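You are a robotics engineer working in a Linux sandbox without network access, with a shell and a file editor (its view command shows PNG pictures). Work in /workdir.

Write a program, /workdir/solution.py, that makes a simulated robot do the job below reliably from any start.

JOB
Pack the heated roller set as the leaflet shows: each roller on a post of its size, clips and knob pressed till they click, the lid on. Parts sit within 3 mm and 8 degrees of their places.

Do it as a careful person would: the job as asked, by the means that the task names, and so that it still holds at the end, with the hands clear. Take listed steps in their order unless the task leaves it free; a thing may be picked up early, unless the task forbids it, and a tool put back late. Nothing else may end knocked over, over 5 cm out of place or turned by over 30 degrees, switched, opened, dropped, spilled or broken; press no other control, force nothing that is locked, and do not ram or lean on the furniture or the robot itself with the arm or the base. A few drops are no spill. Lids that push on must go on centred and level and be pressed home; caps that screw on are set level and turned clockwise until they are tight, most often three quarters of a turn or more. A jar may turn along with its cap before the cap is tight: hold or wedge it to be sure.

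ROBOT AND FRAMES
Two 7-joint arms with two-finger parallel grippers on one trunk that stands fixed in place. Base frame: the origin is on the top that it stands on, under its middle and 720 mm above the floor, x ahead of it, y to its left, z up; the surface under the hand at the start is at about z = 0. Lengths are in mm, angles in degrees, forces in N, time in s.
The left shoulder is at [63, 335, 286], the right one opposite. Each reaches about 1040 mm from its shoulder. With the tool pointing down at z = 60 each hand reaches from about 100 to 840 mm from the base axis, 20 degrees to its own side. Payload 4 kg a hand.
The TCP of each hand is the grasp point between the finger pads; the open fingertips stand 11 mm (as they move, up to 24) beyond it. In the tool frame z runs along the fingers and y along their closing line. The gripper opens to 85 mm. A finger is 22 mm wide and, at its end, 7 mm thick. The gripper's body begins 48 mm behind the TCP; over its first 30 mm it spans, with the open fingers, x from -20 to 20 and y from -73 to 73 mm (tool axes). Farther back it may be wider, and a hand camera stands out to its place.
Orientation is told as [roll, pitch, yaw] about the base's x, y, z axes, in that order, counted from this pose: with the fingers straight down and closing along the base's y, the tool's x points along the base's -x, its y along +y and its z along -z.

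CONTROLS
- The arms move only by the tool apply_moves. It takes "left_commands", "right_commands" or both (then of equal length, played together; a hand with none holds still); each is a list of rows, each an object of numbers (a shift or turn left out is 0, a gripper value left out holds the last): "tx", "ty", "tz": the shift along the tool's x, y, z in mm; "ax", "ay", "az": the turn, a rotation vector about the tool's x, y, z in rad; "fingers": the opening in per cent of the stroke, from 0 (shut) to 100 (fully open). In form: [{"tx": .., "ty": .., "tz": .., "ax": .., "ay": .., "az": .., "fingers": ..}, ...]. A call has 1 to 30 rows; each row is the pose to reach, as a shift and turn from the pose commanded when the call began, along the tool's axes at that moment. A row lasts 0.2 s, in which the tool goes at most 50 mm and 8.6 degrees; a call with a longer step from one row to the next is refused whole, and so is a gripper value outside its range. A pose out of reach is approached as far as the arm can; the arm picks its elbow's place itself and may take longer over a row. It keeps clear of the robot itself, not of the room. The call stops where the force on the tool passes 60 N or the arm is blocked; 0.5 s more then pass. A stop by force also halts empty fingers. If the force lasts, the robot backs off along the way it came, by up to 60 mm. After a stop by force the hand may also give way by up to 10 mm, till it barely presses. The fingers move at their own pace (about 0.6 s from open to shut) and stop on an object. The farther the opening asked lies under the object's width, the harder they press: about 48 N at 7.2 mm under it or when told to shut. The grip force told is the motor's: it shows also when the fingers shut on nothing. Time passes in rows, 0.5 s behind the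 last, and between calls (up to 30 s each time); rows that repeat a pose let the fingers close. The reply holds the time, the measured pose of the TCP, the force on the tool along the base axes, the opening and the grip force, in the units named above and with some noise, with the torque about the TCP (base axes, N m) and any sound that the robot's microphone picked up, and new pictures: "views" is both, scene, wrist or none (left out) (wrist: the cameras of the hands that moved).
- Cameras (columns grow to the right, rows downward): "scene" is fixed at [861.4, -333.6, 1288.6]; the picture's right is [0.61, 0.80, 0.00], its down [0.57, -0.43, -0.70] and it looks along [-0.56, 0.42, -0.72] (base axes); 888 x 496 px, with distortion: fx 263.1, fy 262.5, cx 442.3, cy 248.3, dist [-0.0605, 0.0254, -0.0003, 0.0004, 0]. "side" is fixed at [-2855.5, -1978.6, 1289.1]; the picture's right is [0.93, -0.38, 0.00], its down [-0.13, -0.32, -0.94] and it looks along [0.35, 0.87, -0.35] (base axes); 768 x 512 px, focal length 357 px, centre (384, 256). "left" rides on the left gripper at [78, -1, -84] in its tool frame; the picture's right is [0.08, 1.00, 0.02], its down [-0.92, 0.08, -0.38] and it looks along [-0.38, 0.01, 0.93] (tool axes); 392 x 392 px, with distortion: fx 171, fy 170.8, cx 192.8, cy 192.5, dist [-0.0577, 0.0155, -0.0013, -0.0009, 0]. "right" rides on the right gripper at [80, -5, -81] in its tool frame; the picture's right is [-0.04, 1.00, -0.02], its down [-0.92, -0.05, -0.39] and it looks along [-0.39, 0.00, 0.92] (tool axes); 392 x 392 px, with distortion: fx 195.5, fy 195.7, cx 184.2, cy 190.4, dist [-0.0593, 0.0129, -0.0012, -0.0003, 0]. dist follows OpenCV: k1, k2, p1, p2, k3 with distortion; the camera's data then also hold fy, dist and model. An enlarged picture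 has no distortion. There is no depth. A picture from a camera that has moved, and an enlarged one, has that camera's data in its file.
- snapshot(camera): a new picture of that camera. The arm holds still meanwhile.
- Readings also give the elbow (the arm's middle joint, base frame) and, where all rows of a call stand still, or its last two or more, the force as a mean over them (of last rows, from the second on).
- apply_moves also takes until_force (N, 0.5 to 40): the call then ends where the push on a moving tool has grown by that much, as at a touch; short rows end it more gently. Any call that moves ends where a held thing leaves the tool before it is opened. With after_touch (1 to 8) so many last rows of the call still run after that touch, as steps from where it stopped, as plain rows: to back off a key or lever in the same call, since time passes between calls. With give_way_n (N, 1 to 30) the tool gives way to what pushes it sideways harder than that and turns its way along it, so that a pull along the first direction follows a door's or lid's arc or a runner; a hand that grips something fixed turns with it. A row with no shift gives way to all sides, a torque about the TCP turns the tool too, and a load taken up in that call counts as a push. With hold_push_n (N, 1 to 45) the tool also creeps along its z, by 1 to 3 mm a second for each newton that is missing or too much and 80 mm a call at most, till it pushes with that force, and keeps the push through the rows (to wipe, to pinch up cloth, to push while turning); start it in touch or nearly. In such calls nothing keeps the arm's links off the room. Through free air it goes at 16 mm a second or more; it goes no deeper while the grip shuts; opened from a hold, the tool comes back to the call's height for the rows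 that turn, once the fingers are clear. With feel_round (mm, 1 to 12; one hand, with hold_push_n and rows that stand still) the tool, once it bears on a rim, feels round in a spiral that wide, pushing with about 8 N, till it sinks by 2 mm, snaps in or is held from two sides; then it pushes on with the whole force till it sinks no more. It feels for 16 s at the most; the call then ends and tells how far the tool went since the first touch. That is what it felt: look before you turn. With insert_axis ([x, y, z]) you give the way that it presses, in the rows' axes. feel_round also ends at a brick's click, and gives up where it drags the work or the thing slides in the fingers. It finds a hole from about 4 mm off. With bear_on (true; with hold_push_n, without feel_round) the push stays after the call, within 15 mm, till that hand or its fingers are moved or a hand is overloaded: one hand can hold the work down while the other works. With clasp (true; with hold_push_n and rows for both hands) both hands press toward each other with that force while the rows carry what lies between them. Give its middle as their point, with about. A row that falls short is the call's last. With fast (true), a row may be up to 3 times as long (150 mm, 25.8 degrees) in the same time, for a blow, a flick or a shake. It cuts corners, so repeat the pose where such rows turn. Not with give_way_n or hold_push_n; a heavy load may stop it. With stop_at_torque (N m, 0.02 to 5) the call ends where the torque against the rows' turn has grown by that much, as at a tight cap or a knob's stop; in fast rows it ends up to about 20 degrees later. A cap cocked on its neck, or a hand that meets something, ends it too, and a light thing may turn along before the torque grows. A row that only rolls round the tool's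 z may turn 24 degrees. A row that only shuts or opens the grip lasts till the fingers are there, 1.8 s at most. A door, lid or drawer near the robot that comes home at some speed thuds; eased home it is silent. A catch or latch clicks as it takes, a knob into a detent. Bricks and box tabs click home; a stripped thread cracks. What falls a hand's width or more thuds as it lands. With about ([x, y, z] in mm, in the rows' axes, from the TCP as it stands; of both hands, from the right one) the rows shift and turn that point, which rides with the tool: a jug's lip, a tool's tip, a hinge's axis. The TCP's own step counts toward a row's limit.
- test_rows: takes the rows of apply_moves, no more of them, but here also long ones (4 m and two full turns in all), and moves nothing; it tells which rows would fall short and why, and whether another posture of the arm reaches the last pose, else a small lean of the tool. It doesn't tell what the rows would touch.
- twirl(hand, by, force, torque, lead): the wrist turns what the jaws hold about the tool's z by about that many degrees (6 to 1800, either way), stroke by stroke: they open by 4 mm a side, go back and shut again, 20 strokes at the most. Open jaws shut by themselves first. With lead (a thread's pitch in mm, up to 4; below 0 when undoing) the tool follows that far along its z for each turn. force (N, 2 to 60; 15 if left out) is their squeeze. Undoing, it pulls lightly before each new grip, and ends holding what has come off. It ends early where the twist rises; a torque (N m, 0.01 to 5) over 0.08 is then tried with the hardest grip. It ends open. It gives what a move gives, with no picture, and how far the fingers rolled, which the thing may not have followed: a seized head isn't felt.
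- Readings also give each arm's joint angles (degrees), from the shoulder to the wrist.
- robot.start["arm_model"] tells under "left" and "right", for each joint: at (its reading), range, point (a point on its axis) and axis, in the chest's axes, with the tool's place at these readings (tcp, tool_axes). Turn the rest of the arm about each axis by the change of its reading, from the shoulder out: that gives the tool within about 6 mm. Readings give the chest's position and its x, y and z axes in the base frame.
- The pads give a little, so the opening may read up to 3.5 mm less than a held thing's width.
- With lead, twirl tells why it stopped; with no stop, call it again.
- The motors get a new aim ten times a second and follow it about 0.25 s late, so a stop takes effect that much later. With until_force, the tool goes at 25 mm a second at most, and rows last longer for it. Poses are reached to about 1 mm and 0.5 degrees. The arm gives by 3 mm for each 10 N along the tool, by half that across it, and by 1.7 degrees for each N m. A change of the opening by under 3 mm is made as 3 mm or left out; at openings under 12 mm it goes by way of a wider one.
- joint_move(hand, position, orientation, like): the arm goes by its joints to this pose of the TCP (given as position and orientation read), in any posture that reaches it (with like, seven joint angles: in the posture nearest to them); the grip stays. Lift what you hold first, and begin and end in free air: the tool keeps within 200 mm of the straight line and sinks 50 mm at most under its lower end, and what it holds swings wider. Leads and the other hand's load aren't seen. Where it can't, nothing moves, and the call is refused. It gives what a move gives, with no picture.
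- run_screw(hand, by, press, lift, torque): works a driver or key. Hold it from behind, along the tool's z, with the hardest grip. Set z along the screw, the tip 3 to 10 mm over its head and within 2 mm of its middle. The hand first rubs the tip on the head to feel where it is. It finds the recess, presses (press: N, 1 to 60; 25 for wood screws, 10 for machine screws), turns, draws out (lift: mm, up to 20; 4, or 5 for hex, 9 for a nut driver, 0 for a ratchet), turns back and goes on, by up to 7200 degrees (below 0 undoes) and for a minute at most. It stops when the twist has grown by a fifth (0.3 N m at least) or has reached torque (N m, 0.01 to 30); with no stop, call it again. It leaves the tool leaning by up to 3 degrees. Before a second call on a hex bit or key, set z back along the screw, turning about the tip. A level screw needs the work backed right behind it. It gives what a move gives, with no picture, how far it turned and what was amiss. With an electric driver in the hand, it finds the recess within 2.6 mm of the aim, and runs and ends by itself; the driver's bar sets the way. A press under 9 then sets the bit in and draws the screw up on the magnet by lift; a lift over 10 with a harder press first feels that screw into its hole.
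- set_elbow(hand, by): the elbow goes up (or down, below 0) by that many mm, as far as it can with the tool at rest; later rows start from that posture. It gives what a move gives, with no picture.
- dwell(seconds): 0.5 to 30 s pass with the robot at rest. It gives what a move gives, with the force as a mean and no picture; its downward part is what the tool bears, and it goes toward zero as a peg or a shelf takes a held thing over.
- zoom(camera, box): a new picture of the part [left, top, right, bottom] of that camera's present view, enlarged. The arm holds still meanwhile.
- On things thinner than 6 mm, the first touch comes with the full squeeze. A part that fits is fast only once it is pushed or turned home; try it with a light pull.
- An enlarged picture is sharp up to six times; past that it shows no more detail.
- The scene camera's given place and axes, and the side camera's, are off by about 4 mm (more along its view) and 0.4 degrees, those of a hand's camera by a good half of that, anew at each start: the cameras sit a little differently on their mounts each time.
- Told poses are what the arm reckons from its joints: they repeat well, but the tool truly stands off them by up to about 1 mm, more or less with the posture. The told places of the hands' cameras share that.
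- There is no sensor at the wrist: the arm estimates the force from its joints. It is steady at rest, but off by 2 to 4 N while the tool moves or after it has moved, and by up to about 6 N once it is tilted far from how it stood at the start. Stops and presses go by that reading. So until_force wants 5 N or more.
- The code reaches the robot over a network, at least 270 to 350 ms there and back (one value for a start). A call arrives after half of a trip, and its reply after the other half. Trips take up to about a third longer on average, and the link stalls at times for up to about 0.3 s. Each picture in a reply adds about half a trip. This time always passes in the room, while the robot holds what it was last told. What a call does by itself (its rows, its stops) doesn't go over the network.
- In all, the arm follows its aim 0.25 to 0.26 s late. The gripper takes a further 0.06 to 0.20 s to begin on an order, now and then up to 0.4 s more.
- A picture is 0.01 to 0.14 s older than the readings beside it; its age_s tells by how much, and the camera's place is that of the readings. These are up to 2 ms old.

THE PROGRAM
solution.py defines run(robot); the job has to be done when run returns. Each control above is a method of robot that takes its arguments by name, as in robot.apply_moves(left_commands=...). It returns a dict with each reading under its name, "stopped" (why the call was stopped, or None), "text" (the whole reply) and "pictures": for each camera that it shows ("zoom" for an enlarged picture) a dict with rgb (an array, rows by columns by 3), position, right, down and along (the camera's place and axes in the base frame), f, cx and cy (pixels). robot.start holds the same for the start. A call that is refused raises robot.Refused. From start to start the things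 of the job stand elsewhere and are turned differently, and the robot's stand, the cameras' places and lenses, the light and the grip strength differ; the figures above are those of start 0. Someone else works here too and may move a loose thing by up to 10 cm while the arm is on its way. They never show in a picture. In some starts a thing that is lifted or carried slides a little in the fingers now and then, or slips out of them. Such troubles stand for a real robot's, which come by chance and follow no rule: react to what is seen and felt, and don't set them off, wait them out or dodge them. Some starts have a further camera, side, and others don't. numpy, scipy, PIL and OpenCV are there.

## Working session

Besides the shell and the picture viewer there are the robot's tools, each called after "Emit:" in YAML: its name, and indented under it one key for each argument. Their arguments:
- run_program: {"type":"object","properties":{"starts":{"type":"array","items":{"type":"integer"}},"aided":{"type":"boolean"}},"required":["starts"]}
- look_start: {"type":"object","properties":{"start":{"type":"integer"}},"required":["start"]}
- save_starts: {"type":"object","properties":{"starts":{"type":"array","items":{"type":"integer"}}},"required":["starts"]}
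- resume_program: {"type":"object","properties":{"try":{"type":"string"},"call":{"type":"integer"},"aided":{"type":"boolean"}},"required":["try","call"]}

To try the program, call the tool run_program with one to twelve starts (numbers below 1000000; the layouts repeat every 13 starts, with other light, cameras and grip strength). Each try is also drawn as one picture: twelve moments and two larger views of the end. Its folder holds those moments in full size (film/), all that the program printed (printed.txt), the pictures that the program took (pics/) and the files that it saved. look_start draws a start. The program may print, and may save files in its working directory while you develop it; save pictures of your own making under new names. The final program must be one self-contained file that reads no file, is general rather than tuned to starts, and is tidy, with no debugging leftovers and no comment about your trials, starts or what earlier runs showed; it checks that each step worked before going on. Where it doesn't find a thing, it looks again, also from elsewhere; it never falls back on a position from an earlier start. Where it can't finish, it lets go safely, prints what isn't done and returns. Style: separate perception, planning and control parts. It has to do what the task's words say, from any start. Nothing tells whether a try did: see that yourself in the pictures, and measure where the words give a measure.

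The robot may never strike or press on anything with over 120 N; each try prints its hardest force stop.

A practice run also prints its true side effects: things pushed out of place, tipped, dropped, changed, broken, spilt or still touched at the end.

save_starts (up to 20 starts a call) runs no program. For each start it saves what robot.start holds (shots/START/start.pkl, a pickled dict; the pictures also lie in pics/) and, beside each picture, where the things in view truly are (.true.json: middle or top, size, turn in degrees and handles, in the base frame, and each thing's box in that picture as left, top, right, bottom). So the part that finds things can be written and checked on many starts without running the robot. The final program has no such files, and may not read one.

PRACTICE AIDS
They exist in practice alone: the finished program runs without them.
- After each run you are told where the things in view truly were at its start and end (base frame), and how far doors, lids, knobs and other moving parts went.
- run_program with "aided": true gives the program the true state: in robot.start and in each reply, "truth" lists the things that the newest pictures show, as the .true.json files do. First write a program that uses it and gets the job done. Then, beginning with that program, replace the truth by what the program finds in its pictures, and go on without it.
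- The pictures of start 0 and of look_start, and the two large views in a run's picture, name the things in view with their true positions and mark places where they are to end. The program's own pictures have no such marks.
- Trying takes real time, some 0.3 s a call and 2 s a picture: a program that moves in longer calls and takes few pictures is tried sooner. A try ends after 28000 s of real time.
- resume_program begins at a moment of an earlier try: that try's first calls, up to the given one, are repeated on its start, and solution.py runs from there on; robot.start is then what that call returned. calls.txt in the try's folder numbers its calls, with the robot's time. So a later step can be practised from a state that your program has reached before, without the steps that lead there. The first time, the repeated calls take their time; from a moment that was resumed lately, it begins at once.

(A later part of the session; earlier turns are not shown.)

```bash
cd /workdir/dev; cat src/3_parts.py
```

```text
# ---- the parts ----

SURVEY_RADIUS = 280     # how far from under the camera parts are looked for
TOLERANCE = 3.0         # how far from its place a packed part may sit


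def contour_probes(view, kind, pose):
    """Points within a part's silhouette, with weights that add up to 1, and just outside it, to -0.5."""
    n = 40
    points, ways = outline(view, [pose(p) for p in kind.pieces], n)
    outward = max(1.5, 1.3 * view.mm_per_pixel(pose.t)) * unit(np.cross(ways, points - view.camera.t))
    if kind.bore and pose.tilt < 45:
        inner = pose(lathe([((kind.bore + kind.half[0]) / 2, kind.top)], n))
    else:
        inner = 0.55 * points + 0.45 * pose.t
    rings = {0.65: points - outward, 0.35: inner, -0.5: points + 1.3 * outward}
    return np.vstack(list(rings.values())), np.concatenate([np.full(len(r), w / len(r)) for w, r in rings.items()])


def colour_share(view, part):
    """How much of what is in view of the part has its colour."""
    points, weights = contour_probes(view, part.kind, part.pose)
    points = points[(weights > 0) & ~view.lookup(view.hand_cover(), points, True).astype(bool)]
    image = view.likeness(part.kind.colour, view.mm_per_pixel(part.pose.t))
    return float(view.lookup(image, points).sum() / max(len(points), 20))


def fit_part(views, part, leeway, slack, masks=None, axes=np.eye(3)):
    """Draws a part that is placed to within slack onto its edges outside the masks. Gives it with the share that agree."""
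    hidden = {view: view.hand_cover() | (masks[i] if masks else False) for i, view in enumerate(views)}
    widest = max(2.0, slack / views[-1].mm_per_pixel(part.pose.t))
    pose, quality = fit_pose(views, lambda view, at: unhidden(view, part_edges(view, part.kind, at), hidden[view]),
                             part.pose, leeway, np.geomspace(widest, max(1.5, widest / 6), 4), 0.4, axes)
    return Part(part.kind, pose), quality


def match_blob(view, image, pixels, kinds, level, scale):
    """The part, resting on that level, that best explains these pixels, if any does; with its merit."""
    hull = cv2.convexHull(pixels.astype(np.int32))[:, 0]
    best = (0.0, None)
    for kind, rest in sorted(((k, r) for k in kinds for r in k.rests), key=lambda way: way[1] is not UPRIGHT):
        if rest is not UPRIGHT and best[0] > 2.6:
            break
        rim = view.on_level(hull, level + scale * kind.rest_height(rest))
        middle, reach = (rim.max(0) + rim.min(0)) / 2, np.minimum(np.ptp(rim, axis=0) / 2, 90)
        lying = abs(rest[2, 2]) < 0.5
        yaws = range(0, 360 if lying and not kind.bore else 180, 15 if lying or kind.jaws else 180)
        poses = [Pose(middle, turn(Z, a) @ rest, scale) for a in yaws]
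        pose, score = best_match(view, image, lambda at: contour_probes(view, kind, at), poses,
                                 lattice(steps(reach[0], 3), steps(reach[1], 3)))
        if score < 0.5:
            continue
        rise = 0.0 if kind is KNOB else 2.0     # the knob is too small for its size in a picture to tell its height
        part, quality = fit_part([view], Part(kind, pose), (3, 3, rise, 0, 0, 8 * (len(yaws) > 1)), 3.5)
        merit = score + 2 * quality + 0.25 * part.upright
        if kind.bore and part.upright:
            merit += agreement(view, circle_edge(part.pose(kind.top * Z), scale * kind.bore), 1.5) - 0.4
        if quality > 0.45 and (kind.bore or score + quality > 1.3) and merit > best[0]:
            best = (merit, part)
    return best


def find_parts(view, colour, level, scale, hidden):
    """The parts of this colour that rest on that level, outside the hidden pixels; the surest first."""
    kinds = [kind for kind in LEAFLET_ORDER if kind.colour == colour]
    coarseness = view.mm_per_pixel(view.on_level(view.size / 2, level)[0])
    image = view.likeness(colour, coarseness) * ~hidden
    least, found = 130 / coarseness ** 2, []
    waiting = [pixels for pixels in blobs(image > 0.5, least) if len(pixels) < (25 if CLIP in kinds else 150) * least]
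    for pixels in islice(waiting, 16):
        merit, part = match_blob(view, image, pixels, kinds, level, scale)
        if part:
            found.append((merit, part))
            image = image * ~view.cover(part.pieces, 1)
            remains = np.zeros(image.shape, bool)
            remains[pixels[:, 1], pixels[:, 0]] = True
            waiting += blobs(remains & (image > 0.5), 2 * least)
    return [part for _, part in sorted(found, key=lambda entry: -entry[0])]


def outside_work_area(view, layout, far_edge=LEAFLET_X):
    """The pixels that show the hand, the robot's stand, the leaflet or what lies beyond the mat."""
    pixels = lattice(np.arange(2, view.size[1], 4), np.arange(2, view.size[0], 4))[:, 1::-1]
    ground = view.on_level(pixels, table_level(layout))
    x, y, _ = layout.inverse(ground).T
    outside = (ground[:, 0] < STAND_REACH) | (x > np.where(y > LEAFLET_Y[0], far_edge, 260)) | (abs(y + 100) > 600)
    outside |= np.linalg.norm((ground - view.camera.t)[:, :2], axis=1) > 1.25 * SURVEY_RADIUS
    outside = outside.reshape(view.size[1] // 4, -1).astype(np.uint8)
    return (cv2.resize(outside, tuple(view.size), interpolation=cv2.INTER_NEAREST) > 0) | view.hand_cover()


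def base_cover(view, base):
    body = lattice(BODY_X, BODY_Y, (-BODY_HEIGHT, 0))
    rail = lattice((RAIL_X - 7, RAIL_X + 7), RAIL_Y, (0, BLOCK_HEIGHT))
    return view.cover([base(body), base(rail)] + post_pieces(base), 2)


def shiny_pieces(base):
    """The bare metal that shows once the rollers are on: the posts' tops, the rail and the pin."""
    tops = [post[post[:, 2] > post[:, 2].mean()] for post in post_pieces(base)]
    return tops + [base(lattice((RAIL_X - 1, RAIL_X + 1), RAIL_Y, (RAIL_HEIGHT,))), base(lathe(PIN_PROFILE) + PIN)]


def edge_search(view, kind, poses, shifts, blur):
    """For each pose, the shift that lays most of the part's edges on the picture's; the best first."""
    smooth = cv2.GaussianBlur(view.rgb, (0, 0), blur)
    slopes = np.stack(np.gradient(smooth, axis=(1, 0)), -1) * blur
    slopes = np.take_along_axis(slopes, np.linalg.norm(slopes, axis=3).argmax(2)[..., None, None], 2)[:, :, 0]
    hidden = view.hand_cover()
    slopes *= ~hidden[..., None] / (np.linalg.norm(slopes, axis=2, keepdims=True) + 4)
    found = []
    for pose in poses:
        points, ways = part_edges(view, kind, pose)
        along = unit(view.project(points + 0.1 * ways) - view.project(points))
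        at = np.clip(np.rint(view.project(points + shifts[:, None])), 0, view.size - 1).astype(int)
        met = slopes[at[..., 1], at[..., 0]]
        scores = (abs(met[..., 0] * along[:, 1] - met[..., 1] * along[:, 0]) - abs((met * along).sum(2))).mean(1)
        found.append((scores.max(), pose.shifted(shifts[scores.argmax()])))
    return [pose for _, pose in sorted(found, key=lambda entry: -entry[0])]


def find_held(view, part):
    """The part in the fingers, which may have slid or turned along the pads, and how well it fits."""
    axes, coarseness = view.tool.R, view.mm_per_pixel(part.pose.t)

    def fit(pose, looseness):
        leeway = (0.2 * looseness * coarseness, 0.3, 0.3 * looseness * coarseness, 0.2, 0.7 * looseness * coarseness, 0.3)
        return fit_part([view], Part(part.kind, pose), leeway, 1.0, axes=axes)

    def merit(found):
        change = part.pose.inverse @ found[0].pose
        return found[1] - min(0.15, 0.02 * (np.linalg.norm(change.t) + np.linalg.norm(change.rotation)))
    best = fit(part.pose, 1)
    for reach, step, freely in ((9, 0.5, False), (4, 0.6, True), (15, 1.3, True)):     # straight down is likeliest
        if best[1] > 0.78:
            break
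        poses = [replace(part.pose, R=turn(axes[:, 1], a) @ part.pose.R) for a in steps(2 * reach * freely, 2.5 * step)]
        shifts = lattice(steps(reach * freely, step), (0,), steps(reach, step) + reach / 3)
        shifts = shifts @ axes.T if freely else -shifts
        guesses = edge_search(view, part.kind, poses, shifts, max(1.0, 0.4 * step / coarseness))
        best = max([best] + [fit(guess, 8 if freely else 1) for guess in guesses[:3]], key=merit)
    return best


# ---- parts that have fallen, and may lie anywhere and any way ----

def telltale_pixels(view, kind, coarseness, hidden):
    """The pixels of the kind's colour. The lid veils what it lies on, so only its handle is fully purple."""
    coloured = view.likeness("purple") > 0.8 if kind is LID else view.likeness(kind.colour, coarseness) > 0.5
    thinnest = int(max(2, (6 if kind is LID else 0.12 * kind.radius) / coarseness)) | 1
    return cv2.morphologyEx((coloured & ~hidden).astype(np.uint8), cv2.MORPH_OPEN, np.ones((thinnest, thinnest)))


def patch_near(view, kind, place, hidden):
    """The mask of the patches of the kind's colour that a part at about this place can account for."""
    coarseness = view.mm_per_pixel(place)
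    mask = np.zeros(hidden.shape, bool)
    for pixels in blobs(telltale_pixels(view, kind, coarseness, hidden), 0.08 * (kind.radius / coarseness) ** 2):
        near = np.linalg.norm(pixels.mean(0) - view.project(place)) * coarseness < kind.radius + 8
        if near and np.ptp(pixels, axis=0).max() * coarseness < 2.8 * kind.radius:
            mask[pixels[:, 1], pixels[:, 0]] = True
    return mask


def triangulate(views, masks):
    """The point nearest to the rays through the masks' middles."""
    rays = [unit(view.on_level(np.argwhere(mask).mean(0)[::-1], 0)[0] - view.camera.t) for view, mask in zip(views, masks)]
    across = [np.eye(3) - np.outer(ray, ray) for ray in rays]
    return np.linalg.solve(sum(across), sum(a @ view.camera.t for a, view in zip(across, views)))


def overlap_with(views, masks, kind, others):
    """A function that tells how well a part at a pose covers the masks, where the others may hide some of it."""
    shrink, corners = 4, np.vstack(kind.pieces)
    cuts = np.cumsum([len(piece) for piece in kind.pieces])[:-1]
    patches = [mask[::shrink, ::shrink] for mask in masks]
    bare = []       # how much it counts against a pose that it covers a pixel outside the mask
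    for view, mask in zip(views, masks):
        cost = 2.0 - 1.65 * view.likeness("grey") if kind is CLIP else 1.0      # white is grey in the shade
        bare.append((~mask * np.where(view.cover(others) | view.hand_cover(), 0.15, cost))[::shrink, ::shrink])

    def overlap(pose):
        shared = whole = 0.0
        for view, patch, cost in zip(views, patches, bare):
            drawn = np.zeros(patch.shape, np.uint8)
            for piece in np.split(np.rint(view.project(pose(corners)) * 8 / shrink).astype(np.int32), cuts):
                cv2.fillConvexPoly(drawn, cv2.convexHull(piece), 1, shift=3)
            shared += drawn[patch].sum()
            whole += patch.sum() + (drawn * cost).sum()
        return shared / whole
    return overlap


def right_way_up(views, part):
    """Settles what the outline of a round part leaves open: which of its ends is its top."""
    pose = part.pose
    if part.kind.bore:
        wrong = pose.tilt > 90
    elif part.kind is KNOB:     # its socket is underneath
        view = max(views, key=lambda view: abs(unit(pose.inverse(view.camera.t))[2]))
        facing = np.sign(pose.inverse(view.camera.t)[2])
        middle, ring = (np.median(view.lookup(view.tints()[0], pose(lathe([(r, facing * KNOB.top)])))) for r in (1.5, 7))
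        note('socket', ring - middle, facing)
        wrong = (ring - middle > 0.15) == (facing > 0)
    else:
        wrong = False
    return Part(part.kind, replace(pose, R=pose.R @ OVERTURNED)) if wrong else part


def fit_stray(views, kind, place, scale, hidden, others):
    """The part at about this place in any attitude, from several views of it; None if they show none."""
    for _ in range(2):
        masks = [patch_near(view, kind, place, mask) for view, mask in zip(views, hidden)]
        areas = [mask.sum() * view.mm_per_pixel(place) ** 2 for view, mask in zip(views, masks)]
        seen = [i for i, area in enumerate(areas) if area > 0.5 * np.median(areas)]
        if len(seen) < 2:
            return None
        place = triangulate([views[i] for i in seen], [masks[i] for i in seen])
    views, masks = [views[i] for i in seen], [masks[i] for i in seen]
    overlap = overlap_with(views, masks, kind, others)
    attitudes = [turn(Z, yaw) @ turn(Y, tilt) @ turn(Z, spin)
                 for tilt in range(0, 1 if kind is LID else 181 if kind is CLIP else 91, 30)
                 for yaw in range(0, 360, 30 if tilt % 180 else 360) for spin in range(0, 180, 30 if kind.jaws else 180)]
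    strides = np.vstack([np.zeros(6), np.diag([4.0, 4, 4, 14, 14, 14])])
    in_front = [view.cover(others, 1) & ~mask for view, mask in zip(views, grown(masks))]

    def fit(guess):
        step = minimize(lambda d: -overlap(guess.nudged(d, np.eye(3))), np.zeros(6), method="Nelder-Mead",
                        options={"initial_simplex": strides, "maxfev": 130}).x
        part, _ = fit_part(views, Part(kind, guess.nudged(step, np.eye(3))), (2, 2, 2, 8, 8, 8), 3.0, in_front)
        part, quality = fit_part(views, part, (1, 1, 1, 3, 3, 3), 1.5, in_front)
        return overlap(part.pose) + 0.7 * quality, part

    def ranked(found):
        return sorted(found, key=lambda entry: -entry[0])
    fits = ranked(map(fit, sorted((Pose(place, R, scale) for R in attitudes), key=overlap)[-(14 if kind is CLIP else 5):]))
    pivot = Pose(place)
    fits += [fit(pivot @ Pose(R=turn(part.pose.R @ axis, a)) @ pivot.inverse @ part.pose)       # out of false optima
             for _, part in fits[:3 if kind is CLIP else 1] for axis in (X, Y, 2 * Y) for a in (-18, 18)]
    merit, part = ranked(fits)[0]
    note('stray', kind.name, part.pose.t, part.pose.R[:, 2], merit, truth=part)
    return right_way_up(views, part) if merit > 1.0 else None


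def grown(masks):
    return [cv2.dilate(mask.astype(np.uint8), np.ones((9, 9))) > 0 for mask in masks]


# ---- packed parts, and all that is known ----

def fits_seat(part, seat):
    """Whether the part is centred on the seat, with no corner standing high."""
    high = (part.footprint[:, 2] - seat(part.kind.foot * Z)[2]).max()
    note('fits?', part.kind.name, part.pose.t - seat.t, part.pose.tilt, wrap(part.pose.yaw - seat.yaw, 180) * bool(part.kind.jaws), high)
    return apart(part.pose, seat) < TOLERANCE and high < TOLERANCE


def is_seated(view, kind, seat):
    """Whether the picture shows a part of this kind in that seat."""
    part, quality = fit_part([view], Part(kind, seat), (0.5, 0.5, 3) + (0.5 * (kind is LID),) * 3, 2.5)
    note('seated?', quality, colour_share(view, part))
    return quality > (0.45 if colour_share(view, part) > 0.3 else 0.8) and fits_seat(part, seat)


class Table:
    """What is known of the things on the table. It changes only by what pictures show."""

    def __init__(self, base):
        self.base = self.layout = base      # the layout stays where the base was first seen
        self.loose = []
        self.filled = []                    # the kinds and numbers of the filled seats
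        self.phantoms = []                  # kinds and places that a closer look did not bear out

    def seat(self, kind, index):
        return self.base @ SEATS[kind][index]

    def free_seats(self):
        """The kinds and numbers of the seats that are still to be filled, in the leaflet's order."""
        return [(kind, i) for kind in LEAFLET_ORDER for i in range(len(SEATS[kind])) if (kind, i) not in self.filled]

    def packed(self, base=Pose()):
        """The packed parts, on a base that stands there."""
        return [Part(kind, base @ SEATS[kind][i]) for kind, i in self.filled]

    def track_base(self, view, slack, in_front=()):
        """Draws the base onto the picture. Tells whether it was found within slack of its place."""
        pose, quality = fit_base(view, self.base, slack, self.packed(), in_front)
        note('base', pose.t - self.base.t, wrap(pose.yaw - self.base.yaw), quality)
        if quality > 0.6:
            self.base = pose
        return self.base is pose

    def regain_base(self, view):
        """Finds the base again after it was moved. Tells whether that worked."""
        pose = find_base(view, self.base.t[2], self.base.s, self.packed())
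        if pose:
            self.base = replace(pose, t=view.on_level(view.project(pose.t), self.base.t[2])[0])
        return pose is not None

    def parts_in(self, view, colours):
        hidden = outside_work_area(view, self.layout) | base_cover(view, self.base)
        hidden |= view.cover([piece for part in self.packed(self.base) for piece in part.pieces], 2)
        parts, level = [], table_level(self.layout)
        for colour in colours:
            hidden |= view.cover([piece for part in parts for piece in part.pieces], 2)
            if colour == CLIP.colour:       # lit patches between the rollers' shadows would pass for clips
                shadows = [part.pose.t + lathe([(75, -30)], 16) for part in parts if part.kind.bore]
                parts += find_parts(view, colour, level, self.base.s, hidden | view.cover(shadows))
            else:
                parts += find_parts(view, colour, level, self.base.s, hidden)
        return parts

    def survey(self, view):
        """Renews the list of loose parts for the area under the camera."""
        def in_sight(part):
            return apart(part.pose, view.camera) < SURVEY_RADIUS and view.shows(view.project(part.pose.t), 8)

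        def still_there(part):
            if not in_sight(part) or view.lookup(view.hand_cover(), part.pose.t):
                return True
            return colour_share(view, part) > 0.55
        parts = list(filter(in_sight, self.parts_in(view, dict.fromkeys(kind.colour for kind in LEAFLET_ORDER))))
        parts += [part for part in self.loose if still_there(part) and all(apart(part.pose, p.pose) > 20 for p in parts)]
        lids = [part for part in parts + self.loose if part.kind is LID]      # there is only one
        self.loose = [part for part in parts if part.kind is not LID] + lids[:1]

    def forget(self, part):
        self.loose = [other for other in self.loose if other.kind is not part.kind or apart(other.pose, part.pose) > 12]

    def unpack_beside(self, part):
        """Counts the packed roller that is next to this part as loose again. Gives it, if there is one."""
        near = [seat for seat in self.filled if seat[0].bore and apart(self.seat(*seat), part.pose) < 50]
        if not near:
            return None
        kind, index = min(near, key=lambda seat: apart(self.seat(*seat), part.pose))
        self.filled.remove((kind, index))
        self.loose.append(Part(kind, self.seat(kind, index)))
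        return self.loose[-1]

    def doubted(self, kind, place):
        return any(other is kind and np.linalg.norm(where - place) < 8 for other, where in self.phantoms)

    def candidates(self, kind):
        return [part for part in self.loose if part.kind is kind and not self.doubted(kind, part.pose.t)]

    def accounted_for(self, view, kind):
        """The pixels in which the kind's colour is no sign of a part that is missing."""
        alike = [piece for part in self.loose + self.packed(self.base) if part.kind.colour == kind.colour
                 for piece in part.pieces] + shiny_pieces(self.base) * (kind is CLIP)
        far_edge = LEAFLET_X + 25 * (not kind.jaws)       # round parts roll up to the leaflet
        return outside_work_area(view, self.layout, far_edge) | view.cover(alike, 2)

    def sightings(self, view, kind):
        """Places where the picture shows a patch of the kind's colour that no known part explains; the nearest first."""
        level = self.base.t[2] + 60 * (kind is LID)
        coarseness = view.mm_per_pixel(view.on_level(view.size / 2, level)[0])
        coloured = telltale_pixels(view, kind, coarseness, self.accounted_for(view, kind))
        area = (kind.radius / coarseness) ** 2
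        places = [view.on_level(pixels.mean(0), level)[0] for pixels in blobs(coloured, 0.25 * area) if len(pixels) < 6 * area]
        places = sorted(places, key=lambda place: np.linalg.norm(place - view.camera.t))
        return [place for place in places if apart(Pose(place), view.camera) < SURVEY_RADIUS and not self.doubted(kind, place)]

    def standing_at(self, view, kind, place):
        """The part of this kind that a close picture shows upright on the mat at about this place, if any."""
        parts = [part for part in self.parts_in(view, [kind.colour]) if np.linalg.norm(part.pose.t - place) < 12]
        return next((part for part in parts if part.kind is kind and right_way_up([view], part).upright), None)

    def stray_at(self, views, kind, place):
        """The part of this kind that these pictures show at about this place in any attitude, if any."""
        others = post_pieces(self.base) + [piece for part in self.loose + self.packed(self.base) for piece in part.pieces]
        return fit_stray(views, kind, place, self.base.s, [self.accounted_for(view, kind) for view in views], others)
```

```bash
cd /workdir/dev; cat src/4_plan.py src/5_arm.py
```

```text
# ======================================================================================
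# Planning
# ======================================================================================

UPPER_ARM, FOREARM, WRIST_TO_TCP = 420.8, 314.4, 309.5
OPEN_BY, RELEASE_BY = 8.0, 5.0      # how much wider than the part the fingers stand to take it and to let go
AMPLE, LEAST_ROOM = 6.0, 0.5        # clearances: more is of no use, less is not tried
LEANS = (0, 8, -8, 16, -16, 24, -24, 32, -32)
TURNING_LEANS = (-45, 40, -53, -37, -27, 27)      # with these a part can be given up to a quarter turn
TURNING_RADIUS = 430        # nearer to the shoulder than this, the wrist has little room for such a turn


@dataclass(frozen=True, eq=False)
class Stance:
    """A tool pose with a level closing line: where the camera side heads, and how far the wrist leans that way."""
    t: np.ndarray
    head: float = 0.0
    lean: float = 0.0

    @property
    def pose(self):
        return Pose(self.t, turn(Z, self.head) @ turn(Y, self.lean) @ turn(X, 180))

    def shifted(self, by):
        return replace(self, t=self.t + by)

    def at_height(self, z):
        return self.shifted((z - self.t[2]) * Z)

    def toward(self, other, share, shoulder):
        """That share of the way to the other stance, on an arc round the shoulder."""
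        ends = [(np.hypot(*(s.t - shoulder)[:2]), heading(s.t - shoulder), s.t[2], s.head, s.lean) for s in (self, other)]
        radius, bearing, z, head, lean = np.array([1 - share, share]) @ ends
        return Stance(shoulder + radius * turn(Z, bearing) @ X, head, lean).at_height(z)


def bringing(point, place, head, lean=0.0):
    """The stance that brings a point of the tool frame to this place."""
    stance = Stance(np.zeros(3), head, lean)
    return stance.shifted(place - stance.pose(point))


# ---- reach ----

def rest_of(shoulder):
    """Where an arm waits, out of the other one's way."""
    return Stance(np.array([330.0, np.sign(shoulder[1]) * 480, 300]))


def posture(shoulder, stance):
    """The joint angles that reach this stance with the elbow up; the elbow's is 0 if it is too far."""
    R, side = stance.pose.R, np.sign(shoulder[1])
    to_wrist = stance.t - WRIST_TO_TCP * R[:, 2] - shoulder
    bend = np.arccos(np.clip((to_wrist @ to_wrist - UPPER_ARM ** 2 - FOREARM ** 2) / (2 * UPPER_ARM * FOREARM), -1, 1))
    lift = angle_between(to_wrist, Z) - heading((UPPER_ARM + FOREARM * np.cos(bend), FOREARM * np.sin(bend)))
    forearm = turn(Z, heading(to_wrist)) @ turn(Y, lift + np.degrees(bend))
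    wrist = forearm.T @ R @ turn(Z, 180)
    return np.array([-side * heading(to_wrist), lift, 0, np.degrees(bend), side * heading(wrist[:, 2]),
                     angle_between(wrist[:, 2], Z), side * heading((-wrist[2, 0], wrist[2, 1]))])


def in_reach(shoulder, stance):
    """Whether the arm takes this stance with room left in every joint, and clear of the other arm at its rest."""
    other_arm = np.array([shoulder, rest_of(shoulder).t]) * (1, -1, 1)
    room = min(np.hypot(*(other_arm - point)[:, :2].T).min() for point in (stance.t, stance.pose(-WRIST_TO_TCP * Z)))
    if room < 150 or abs(stance.head - heading(stance.t - shoulder)) > 155:
        return False
    joints = abs(posture(shoulder, stance))
    return 25 < joints[3] < 142 and joints[4] < 100 and 12 < joints[5] < 112 and joints[6] < 160


# ---- room ----

@dataclass(frozen=True, eq=False)
class Block:
    """Something to keep clear of: a prism with rounded corners and no lower end. Its frame is at the middle of its top."""
    pose: Pose
    half: tuple
    radius: float = 0.0

    def distance(self, points):
        local = self.pose.inverse(points)
        q = abs(local[..., :2]) - self.half + self.radius
        aside = np.linalg.norm(np.maximum(q, 0), axis=-1) + np.minimum(q.max(-1), 0) - self.radius
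        above = local[..., 2]
        return np.hypot(np.maximum(aside, 0), np.maximum(above, 0)) + np.minimum(np.maximum(aside, above), 0)


def box_block(frame, xs, ys, top, radius=0.0):
    middle = frame((np.mean(xs), np.mean(ys), top))
    return Block(Pose(middle, turn(Z, frame.yaw)), (frame.s * np.ptp(xs) / 2, frame.s * np.ptp(ys) / 2), radius)


def part_blocks(part):
    (a, b), corners = part.kind.half, part.corners
    if part.pose.tilt < 3 and not part.kind.jaws:
        return [box_block(part.pose, (-a, a), (-b, b), part.kind.top, a)]
    middle, size, yaw = cv2.minAreaRect(corners[:, :2].astype(np.float32))
    block = Block(Pose(np.r_[middle, corners[:, 2].max()], turn(Z, yaw)), (size[0] / 2, size[1] / 2))
    return [block, box_block(part.pose, (-a, a), (-b, b), LID_ROOF)] if part.kind is LID else [block]


def ridge_block(layout, knob, hanging_clip=None):
    """The low ridge that the clips come on. It runs along the mat, nearly in line with the knob, and ends short of it."""
    x, y, _ = layout.inverse(knob.t)
    xs = layout.inverse(hanging_clip.t)[0] + np.array([-3, 3]) if hanging_clip else (x - 11, x + 11)
    return box_block(layout, xs, (y + 21, y + 215), RIDGE_HEIGHT - BODY_HEIGHT)


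def base_blocks(base):
    posts = [Block(Pose(base(seat.t * (1, 1, 0) + POST_HEIGHT * Z)), (kind.bore,) * 2, kind.bore)
             for kind in POST_ROWS for seat in SEATS[kind]]
    a, b = np.add(PLATE_HALF, RIM_WIDTH)
    return posts + [box_block(base, BODY_X, BODY_Y, 0), box_block(base, (-a, a), (-b, b), RIM_HEIGHT),
                    box_block(base, (RAIL_X - 7, RAIL_X + 7), RAIL_Y, BLOCK_HEIGHT)]


def fingertip_blocks(stance, gap):
    """These stand for the unseen thing that the fingertips met in this stance."""
    tips = stance.pose(lattice((0,), (-gap / 2 - 3.5, gap / 2 + 3.5), (fingertip(gap),)))
    return [Block(Pose(tip, turn(Z, stance.head)), (8, 3)) for tip in tips]


def room_blocks(layout, parts):
    """The table, the leaflet and the robot's stand. They leave room for these parts, which may lie off the mat."""
    level, foot = -BODY_HEIGHT, LEAFLET_X
    for x, _, z in (layout.inverse(part.corners).T for part in parts):
        level = min(level, z.min() + 3)
        foot = np.clip(max(x - LEAFLET_SLOPE * (z + BODY_HEIGHT)), foot, LEAFLET_X + 15)
    top = np.array([foot + LEAFLET_SLOPE * LEAFLET_HEIGHT, np.mean(LEAFLET_Y), LEAFLET_HEIGHT - BODY_HEIGHT])
    return [box_block(layout, (-2000, 2000), (-2000, 2000), level),
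            Block(layout @ Pose(top, swing(Z, LEAFLET_SLOPE * Z - X)), (1.2 * LEAFLET_HEIGHT, np.ptp(LEAFLET_Y) / 2)),
            box_block(Pose(), (-200, STAND_REACH - 15), (-390, 390), 400)]


@lru_cache(maxsize=None)
def hand_points(gap):
    """Points on the hand at this opening, dense on the fingers."""
    points = []
    for box in hand_boxes(gap):
        spacing = 5.5 if max(box[2]) > -30 else 14.0
        grid = lattice(*(np.linspace(*span, int(np.ptp(span) / spacing) + 2) for span in box))
        points.append(grid[((grid == grid.min(0)) | (grid == grid.max(0)))[:, :2].any(1) | (grid[:, 2] == max(box[2]))])
    return np.vstack(points)


def room_round(points, blocks, ample=AMPLE):
    """The points' least distance from the blocks, up to ample."""
    room = ample
    for block in blocks:
        low = points[points[:, 2] < block.pose.t[2] + ample]
        if len(low):
            room = min(room, block.distance(low).min())
    return room


def blocks_near(blocks, place, reach=190):
    return [block for block in blocks if block.distance(place * (1, 1, 0)) < reach]


def best_stance(shoulder, stances, gap, blocks):
    """Of these stances the one in reach with most room and least contortion, and its merit."""
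    best = (-np.inf, None)
    for stance in stances:
        if in_reach(shoulder, stance) and in_reach(shoulder, stance.shifted(90 * Z)):
            points = stance.pose(hand_points(round(gap)))
            floor = points[:, 2].min()
            under = room_round(points, [b for b in blocks if b.pose.t[2] < floor], 2.0)
            beside = room_round(points, [b for b in blocks if b.pose.t[2] >= floor])
            merit = beside + under - 0.06 * abs(stance.lean) - 0.012 * abs(stance.head)
            if min(under, beside) >= LEAST_ROOM and merit > best[0]:
                best = (merit, stance)
    return best


# ---- grasps ----

@dataclass(frozen=True, eq=False)
class Grasp:
    stance: Stance
    width: float
    merit: float


def repeats(head, period=180):
    """The headings within about half a turn to either side that differ from this one by whole periods."""
    return [h for h in wrap(head, period) + steps(360, period) if abs(h) < 215]


def jaw_heads(part):
    """For each way in which the fingers can shut on the part, the hand's headings for it."""
    R, kind = part.pose.R, part.kind
    if kind.jaws:
        axes = kind.jaws if part.upright or kind is LID else (*kind.jaws, Z)
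        steepest = max(0.4, min(abs(R[2] @ axis) for axis in axes))
        return [repeats(heading(R @ axis) + 90) for axis in axes if abs(R[2] @ axis) <= steepest]
    if abs(R[2, 2]) > 0.99:
        return [steps(200, 10)]
    return [repeats(heading(R[:, 2]) + across) for across in ((0, 90) if abs(R[2, 2]) < 0.2 else (0,))]


def pinches(part, head):
    """Where the fingertips may end up between the jaws; each place with its handicap."""
    kind, along = part.kind, turn(Z, head) @ X
    if part.upright:
        return [(2.0 * rank, part.pose((kind.top - depth) * Z)) for rank, depth in enumerate(kind.depths)]
    half = kind.half[0] if kind.bore else np.ptp(part.corners[:, 2]) / 2
    by_flat_faces = kind.jaws or abs(part.pose.R[:, 2] @ along) < 0.2
    depths = [half - 2.5, half - 5, 0.25 * half] + [7 - half] * bool(by_flat_faces and half > 9)
    aside = min(14, 0.3 * np.ptp(part.corners @ along))
    return [(rank + 2.5 * abs(side), part.pose.t + side * aside * along - depth * Z)
            for side in (0, 1, -1) for rank, depth in enumerate(depths)]


def holds(part):
    """The ways to hold the part, the best first: each a handicap, a pinch, and headings that make no difference to it."""
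    found = []
    for way, heads in enumerate(jaw_heads(part)):
        for alike in [heads] if part.upright or len(heads) > 4 else [[head] for head in heads]:
            found += [(2.0 * way + handicap, pinch, alike) for handicap, pinch in pinches(part, alike[0])]
    return sorted(found, key=lambda hold: hold[0])


def grasp_width(part, head, pinch):
    corners = part.corners
    return np.ptp(corners[corners[:, 2] > pinch[2]] @ turn(Z, head) @ Y)


def grasp_stance(part, head, lean, pinch):
    """The stance that shuts the fingers on the part from its top down to the pinch."""
    tip, depth = fingertip(grasp_width(part, head, pinch)), part.top - pinch[2]
    across = turn(Z, head) @ Y
    pinch = pinch + across * (across @ (part.pose.t - pinch))
    if part.upright:
        return bringing((tip - depth / 2) * Z, pinch + depth / 2 * Z, head, lean)
    return bringing(np.array([PAD_HALF_WIDTH * np.clip(lean / 35, -1, 1), 0, tip]), pinch, head, lean)


def squared_up(held):
    """The part, given in the tool frame, as the pads centre and align it."""
    R = held.pose.R
    axis = R[:, np.argmax(abs(R[1]))] if held.kind.jaws else R[:, 2]
    aligned = axis * ((0, 1, 0) if held.kind.jaws or abs(axis[1]) > 0.7 else (1, 0, 1))
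    return Part(held.kind, Pose(held.pose.t * (1, 0, 1), swing(axis, aligned) @ R, held.pose.s))


class Spot(Pose):
    """A place on the mat. It does not matter which way a part faces that stands there."""


def placing_stances(held, goal):
    """The stances that set a part, given in the tool frame, down at the goal."""
    up = held.pose.R @ goal.R[2]
    if held.kind.bore and up[2] > 0:        # a roller's ends are alike
        up = -up
    lean = heading((-up[2], -up[0]))
    if abs(up[1]) > 0.7 or abs(lean) > 70:
        return []
    hanging = Stance(np.zeros(3), 0, lean).pose @ held.pose
    if 45 < goal.tilt < 135:
        heads = repeats(heading(goal.R[:, 2]) - heading(hanging.R[:, 2]), 180 if held.kind.bore else 360)
    elif held.kind.jaws and not isinstance(goal, Spot):
        heads = repeats(goal.yaw - hanging.yaw)
    else:
        heads = steps(200, 10)
    return [bringing(held.pose.t, goal.t, head, lean) for head in heads]


def grasp_planner(shoulder, part, blocks):
    """A function that gives the best grasp of the part with which it can be set down at a goal, if there is one."""
    here, ways = blocks_near(blocks, part.pose.t), holds(part)

    @lru_cache(maxsize=None)
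    def taking(lean, way):
        handicap, pinch, heads = ways[way]
        width = grasp_width(part, heads[0], pinch)
        merit, stance = best_stance(shoulder, [grasp_stance(part, h, lean, pinch) for h in heads], width + OPEN_BY, here)
        return stance and Grasp(stance, width, merit - handicap)

    def plan(goal):
        there, best, to_beat = blocks_near(blocks, goal.t), None, -np.inf
        for lean, way in product(TURNING_LEANS if 45 < abs(part.pose.tilt - goal.tilt) else LEANS, range(len(ways))):
            at_most = AMPLE + 2 - 0.06 * abs(lean)
            grasp = 2 * at_most - ways[way][0] > to_beat + 1.5 and taking(lean, way)
            if grasp and grasp.merit + at_most > to_beat + 0.5:
                held = squared_up(Part(part.kind, grasp.stance.pose.inverse @ part.pose))
                merit = grasp.merit + best_stance(shoulder, placing_stances(held, goal), grasp.width + RELEASE_BY, there)[0]
                if merit > to_beat:
                    best, to_beat = replace(grasp, merit=merit), merit
        return best
    return plan


def overhang(stance, held=None):
    """How far the hand and what it holds reach under the TCP."""
    points = np.vstack([hand_points(15)] + ([held.corners, held.footprint] if held else []))
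    return -(points @ stance.pose.R[2]).min()


def widest_opening(stance, width, blocks):
    """How wide the fingers can stand in this stance, so that the camera sees a part of that width between them."""
    gaps = [min(STROKE, width + more) for more in (35, 20)]
    return next((gap for gap in gaps if room_round(stance.pose(hand_points(round(gap))), blocks) > 3), width + OPEN_BY)


def free_places(shoulder, layout, part, blocks, shun=None):
    """Places on the arm's side of the mat with room for the part, and well off the shunned pose; the best first."""
    level, (a, b) = table_level(layout), part.kind.half
    footprint = lattice(np.linspace(-a, a, int(a / 5) + 2), np.linspace(-b, b, int(b / 5) + 2), (2,)) @ layout.R.T
    blocks = [block for block in blocks if block.pose.t[2] > level + 2]

    def merit(place):
        room = room_round(place + footprint, blocks, 20 if part.kind is LID else 60)
        off = min(np.hypot(*(place + footprint - shun.t)[:, :2].T).min(), 90) if shun else 0
        cramped = 0 if part.upright else np.clip(TURNING_RADIUS - np.hypot(*(place - shoulder)[:2]), 0, 150)
        return 3 * room + off - 2 * cramped - 0.2 * np.linalg.norm(place - part.pose.t) - 1000 * (room < 8)
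    ys = np.arange(MAT_Y[0], MAT_Y[1] if part.kind.bore else BODY_Y[0], 20)
    places, chosen = layout(lattice(np.arange(*MAT_X, 20), ys, (-BODY_HEIGHT,))), []
    for place in sorted(places[abs(places[:, 1] - shoulder[1]) < 500], key=merit, reverse=True):
        if len(chosen) < 7 and merit(place) > -500 and all(np.linalg.norm(place - other) > 55 for other in chosen):
            chosen.append(place)
    return chosen


def rests_at(place, part, layout, righted):
    """How the part may rest at this place of the mat: much as it does now, or a quarter turn nearer to upright."""
    kind, scale, up = part.kind, part.pose.s, part.pose.R[2]
    if kind is LID:
        return [Pose(place - scale * kind.foot * Z, layout.R, scale)]
    if part.upright or righted:
        R = kind.rests[int(part.pose.tilt > 135 and not kind.bore)]
    else:
        sides = [X, -X, Y, -Y] if kind.jaws else [unit(up * (1, 1, 0))]
        R = swing(max([Z, -Z] + sides, key=up.dot), Z)
    yaws = (0,) if abs(R[2, 2]) > 0.7 else (90, 0, 45, 135, -90, 180, -135, -45)[:4 if kind.bore else 8]
    return [Spot(place + scale * kind.rest_height(R) * Z, turn(Z, layout.yaw + yaw - heading(R[:, 2])) @ R, scale)
            for yaw in yaws]


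def plan_spot(shoulder, layout, part, blocks, shun=None):
    """A spot on the mat to which the part can be brought, where it stands or can be righted next; None if there is none."""
    plan, places = grasp_planner(shoulder, part, blocks), free_places(shoulder, layout, part, blocks, shun)
    for righted, place in product((True,) if part.upright else (True, False), places):
        for spot in filter(plan, rests_at(place, part, layout, righted)):
            moved = Part(part.kind, spot)
            if moved.upright or any(map(grasp_planner(shoulder, moved, blocks), rests_at(place, moved, layout, True))):
                return spot
    return None


# ======================================================================================
# Control
# ======================================================================================

TOUCH = 8.0         # the push that counts as a touch


class Setback(Exception):
    """A step did not work out; the job looks at the table again and goes on from what it sees."""


class Arm:
    """One arm with its gripper and its camera."""

    def __init__(self, robot, name):
        self.robot, self.name, self.reply = robot, name, robot.start
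        self.side = 1 if name == "left" else -1
        chest = np.array(robot.start["chest position"])
        self.shoulder = chest + robot.start["arm_model"][name]["point"][1]
        self.rest = rest_of(self.shoulder)
        self.lens = robot.start["pictures"].get(name) or robot.snapshot(camera=name)["pictures"][name]
        self.mount = Mount(self.pose.inverse @ camera_pose(self.lens))
        self.aim = self.pose        # the pose last commanded, which rows count from
        self.free_push = 0.0        # what the push read when the hand last hung free
        self.clicks = 0             # how often it heard a part click home, less how often one came off

    # ---- readings ----

    def reading(self, what):
        return np.array(self.reply[f"{self.name}_{what}"], float)

    @property
    def pose(self):
        turned = Rotation.from_euler("xyz", self.reading("orientation"), degrees=True).as_matrix()
        return Pose(self.reading("position"), turned @ TOOL_DOWN)

    @property
    def stance(self):
        pose = self.pose
        bearing = heading(pose.t - self.shoulder)
        head = bearing + wrap(pose.yaw + 180 - bearing)
        fingers = turn(Z, -head) @ pose.R[:, 2]
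        return Stance(pose.t, head, heading((-fingers[2], -fingers[0])))

    @property
    def gap(self):
        return float(self.reading("finger_gap"))

    @property
    def push(self):
        return self.reading("contact_force")[2] - self.free_push

    @property
    def gripping(self):
        return self.reading("grasp_force") > 6 and self.gap > 3

    # ---- pictures ----

    def eye_at(self, place, head=0.0):
        """The stance that puts the camera at this place, or as near to it and leaning as little as the arm allows."""
        easier = X if np.linalg.norm(place - self.shoulder) < 550 else unit((self.shoulder - place) * (1, 1, 0))
        stances = [bringing(self.mount.told.t, place + off * easier, head, lean)
                   for off in range(0, 200, 30) for lean in (0, 8, 16)]
        return next((stance for stance in stances if in_reach(self.shoulder, stance)), stances[0])

    def snapshot(self):
        return View(self.robot.snapshot(camera=self.name)["pictures"][self.name], self.mount, self.gap)

    def zoom(self, points, margin):
        """An enlarged picture that holds these points with a margin (mm) round them."""
        camera = self.pose @ self.mount.told
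        right, down, along = camera.R.T
        view = View({**self.lens, "position": camera.t, "right": right, "down": down, "along": along},
                    self.mount, self.gap)
        pixels, full = view.project(points), view.size.min()
        side = np.clip(np.ptp(pixels, axis=0).max() + 2 * margin / view.mm_per_pixel(points.mean(0)), full / 6, full)
        corner = np.clip((pixels.min(0) + pixels.max(0) - side) / 2, 0, view.size - side)
        reply = self.robot.zoom(camera=self.name, box=[float(v) for v in np.r_[corner, corner + side]])
        return View(reply["pictures"]["zoom"], self.mount, self.gap)

    # ---- moves ----

    def send(self, poses, gap=None, **options):
        """Plays rows, each a pose relative to the aim. Gives why the call was stopped, if it was."""
        rows = [dict(zip(("tx", "ty", "tz", "ax", "ay", "az"), np.r_[step.t, np.radians(step.rotation)].tolist()))
                for step in poses]
        if gap is not None:
            rows = [{**row, "fingers": float(np.clip(100 * gap / STROKE, 0, 100))} for row in rows]
        self.reply = self.robot.apply_moves(**{f"{self.name}_commands": rows}, **options)
        heard = str(self.reply.get("heard"))
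        self.clicks += heard.count("snap") + heard.count("click") - heard.count("pop")
        self.aim = self.aim @ poses[-1]
        off = self.aim.inverse @ self.pose
        if not self.reply["stopped"] and np.linalg.norm(off.t) < 2 and np.linalg.norm(off.rotation) < 1.5:
            self.aim = self.aim.nudged(0.25 * np.r_[off.t, off.rotation], self.aim.R)
        elif self.reply["stopped"] or self.push < TOUCH:
            self.aim = self.pose
        return self.reply["stopped"]

    def follow(self, path, gap=None, **options):
        """Runs through these stances, one a row. Gives why it was stopped, if it was."""
        for first in range(0, len(path), 30):
            stopped = self.send([self.aim.inverse @ stance.pose for stance in path[first:first + 30]], gap, **options)
            if stopped:
                return stopped
            if "out of reach" in self.reply["text"]:
                raise Setback(f"the {self.name} hand fell short of its aim")
        return None

    def path(self, legs):
        """The rows to each (goal, pace) in turn, at most pace mm long."""
        at, path = self.stance, []
        for goal, pace in legs:
            turning = np.hypot(goal.head - at.head, goal.lean - at.lean)
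            tenths = np.diff([at.toward(goal, share, self.shoulder).t for share in np.linspace(0, 1, 11)], axis=0)
            rows = int(max(10 * np.linalg.norm(tenths, axis=1).max() / pace, turning / 7.5)) + 1
            path += [at.toward(goal, (i + 1) / rows, self.shoulder) for i in range(rows)]
            at = goal
        return path

    def move(self, *waypoints, gap=None, pace=32.0):
        """Goes through free air by way of the waypoints."""
        for goals in (waypoints, waypoints[-1:]):
            stopped = self.follow(self.path([(goal, pace) for goal in goals]), gap)
            if stopped or np.linalg.norm(self.reading("contact_force")) > 15:
                raise Setback(stopped or f"the {self.name} hand met something")
            if np.linalg.norm(self.pose.t - waypoints[-1].t) < 3:
                self.free_push = self.reading("contact_force")[2]
                return
        raise Setback(f"the {self.name} hand did not arrive")

    def feel_down(self, legs, force=TOUCH):
        """Goes along the (goal, pace) legs till the push grows by force. Gives how far above the end it stopped."""
        self.follow(self.path(legs), until_force=force)
        note('felt', self.pose.t - legs[-1][0].t, self.reading('contact_force'))
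        return self.pose.t[2] - legs[-1][0].t[2]

    def press(self, force, rows, **options):
        """Pushes straight down with that force for so many rows. The push stays. Gives why it was stopped, if it was."""
        return self.send([Pose()] * rows, hold_push_n=force, insert_axis=(-self.pose.R[2]).tolist(), **options)

    def ease_off(self):
        """Draws back till the hand no longer pushes down."""
        for _ in range(6):
            if self.push < 4:
                break
            self.send([Pose(share * 0.4 * self.push * self.pose.R[2]) for share in (0.5, 1)])
            note('ease', self.push, self.pose.t)
            self.aim = self.pose

    def grip(self, gap):
        self.send([Pose()], gap)

    def unfold(self, stance):
        """Goes to the stance by the joints, into the posture with the elbow up."""
        angles = Rotation.from_matrix(stance.pose.R @ TOOL_DOWN).as_euler("xyz", degrees=True)
        self.reply = self.robot.joint_move(hand=self.name, position=stance.t.tolist(), orientation=angles.tolist(),
                                           like=posture(self.shoulder, stance).tolist())
        self.aim = self.pose if self.reply["stopped"] else stance.pose

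    def keep_posture(self):
        """Rows let the posture drift toward the joints' ends; this takes it back. The hand has to be high up."""
        if abs(self.reading("joint angles") - posture(self.shoulder, self.stance)).max() > 20:
            note('drift', self.reading("joint angles"))
            with suppress(self.robot.Refused):
                self.unfold(self.stance)
```

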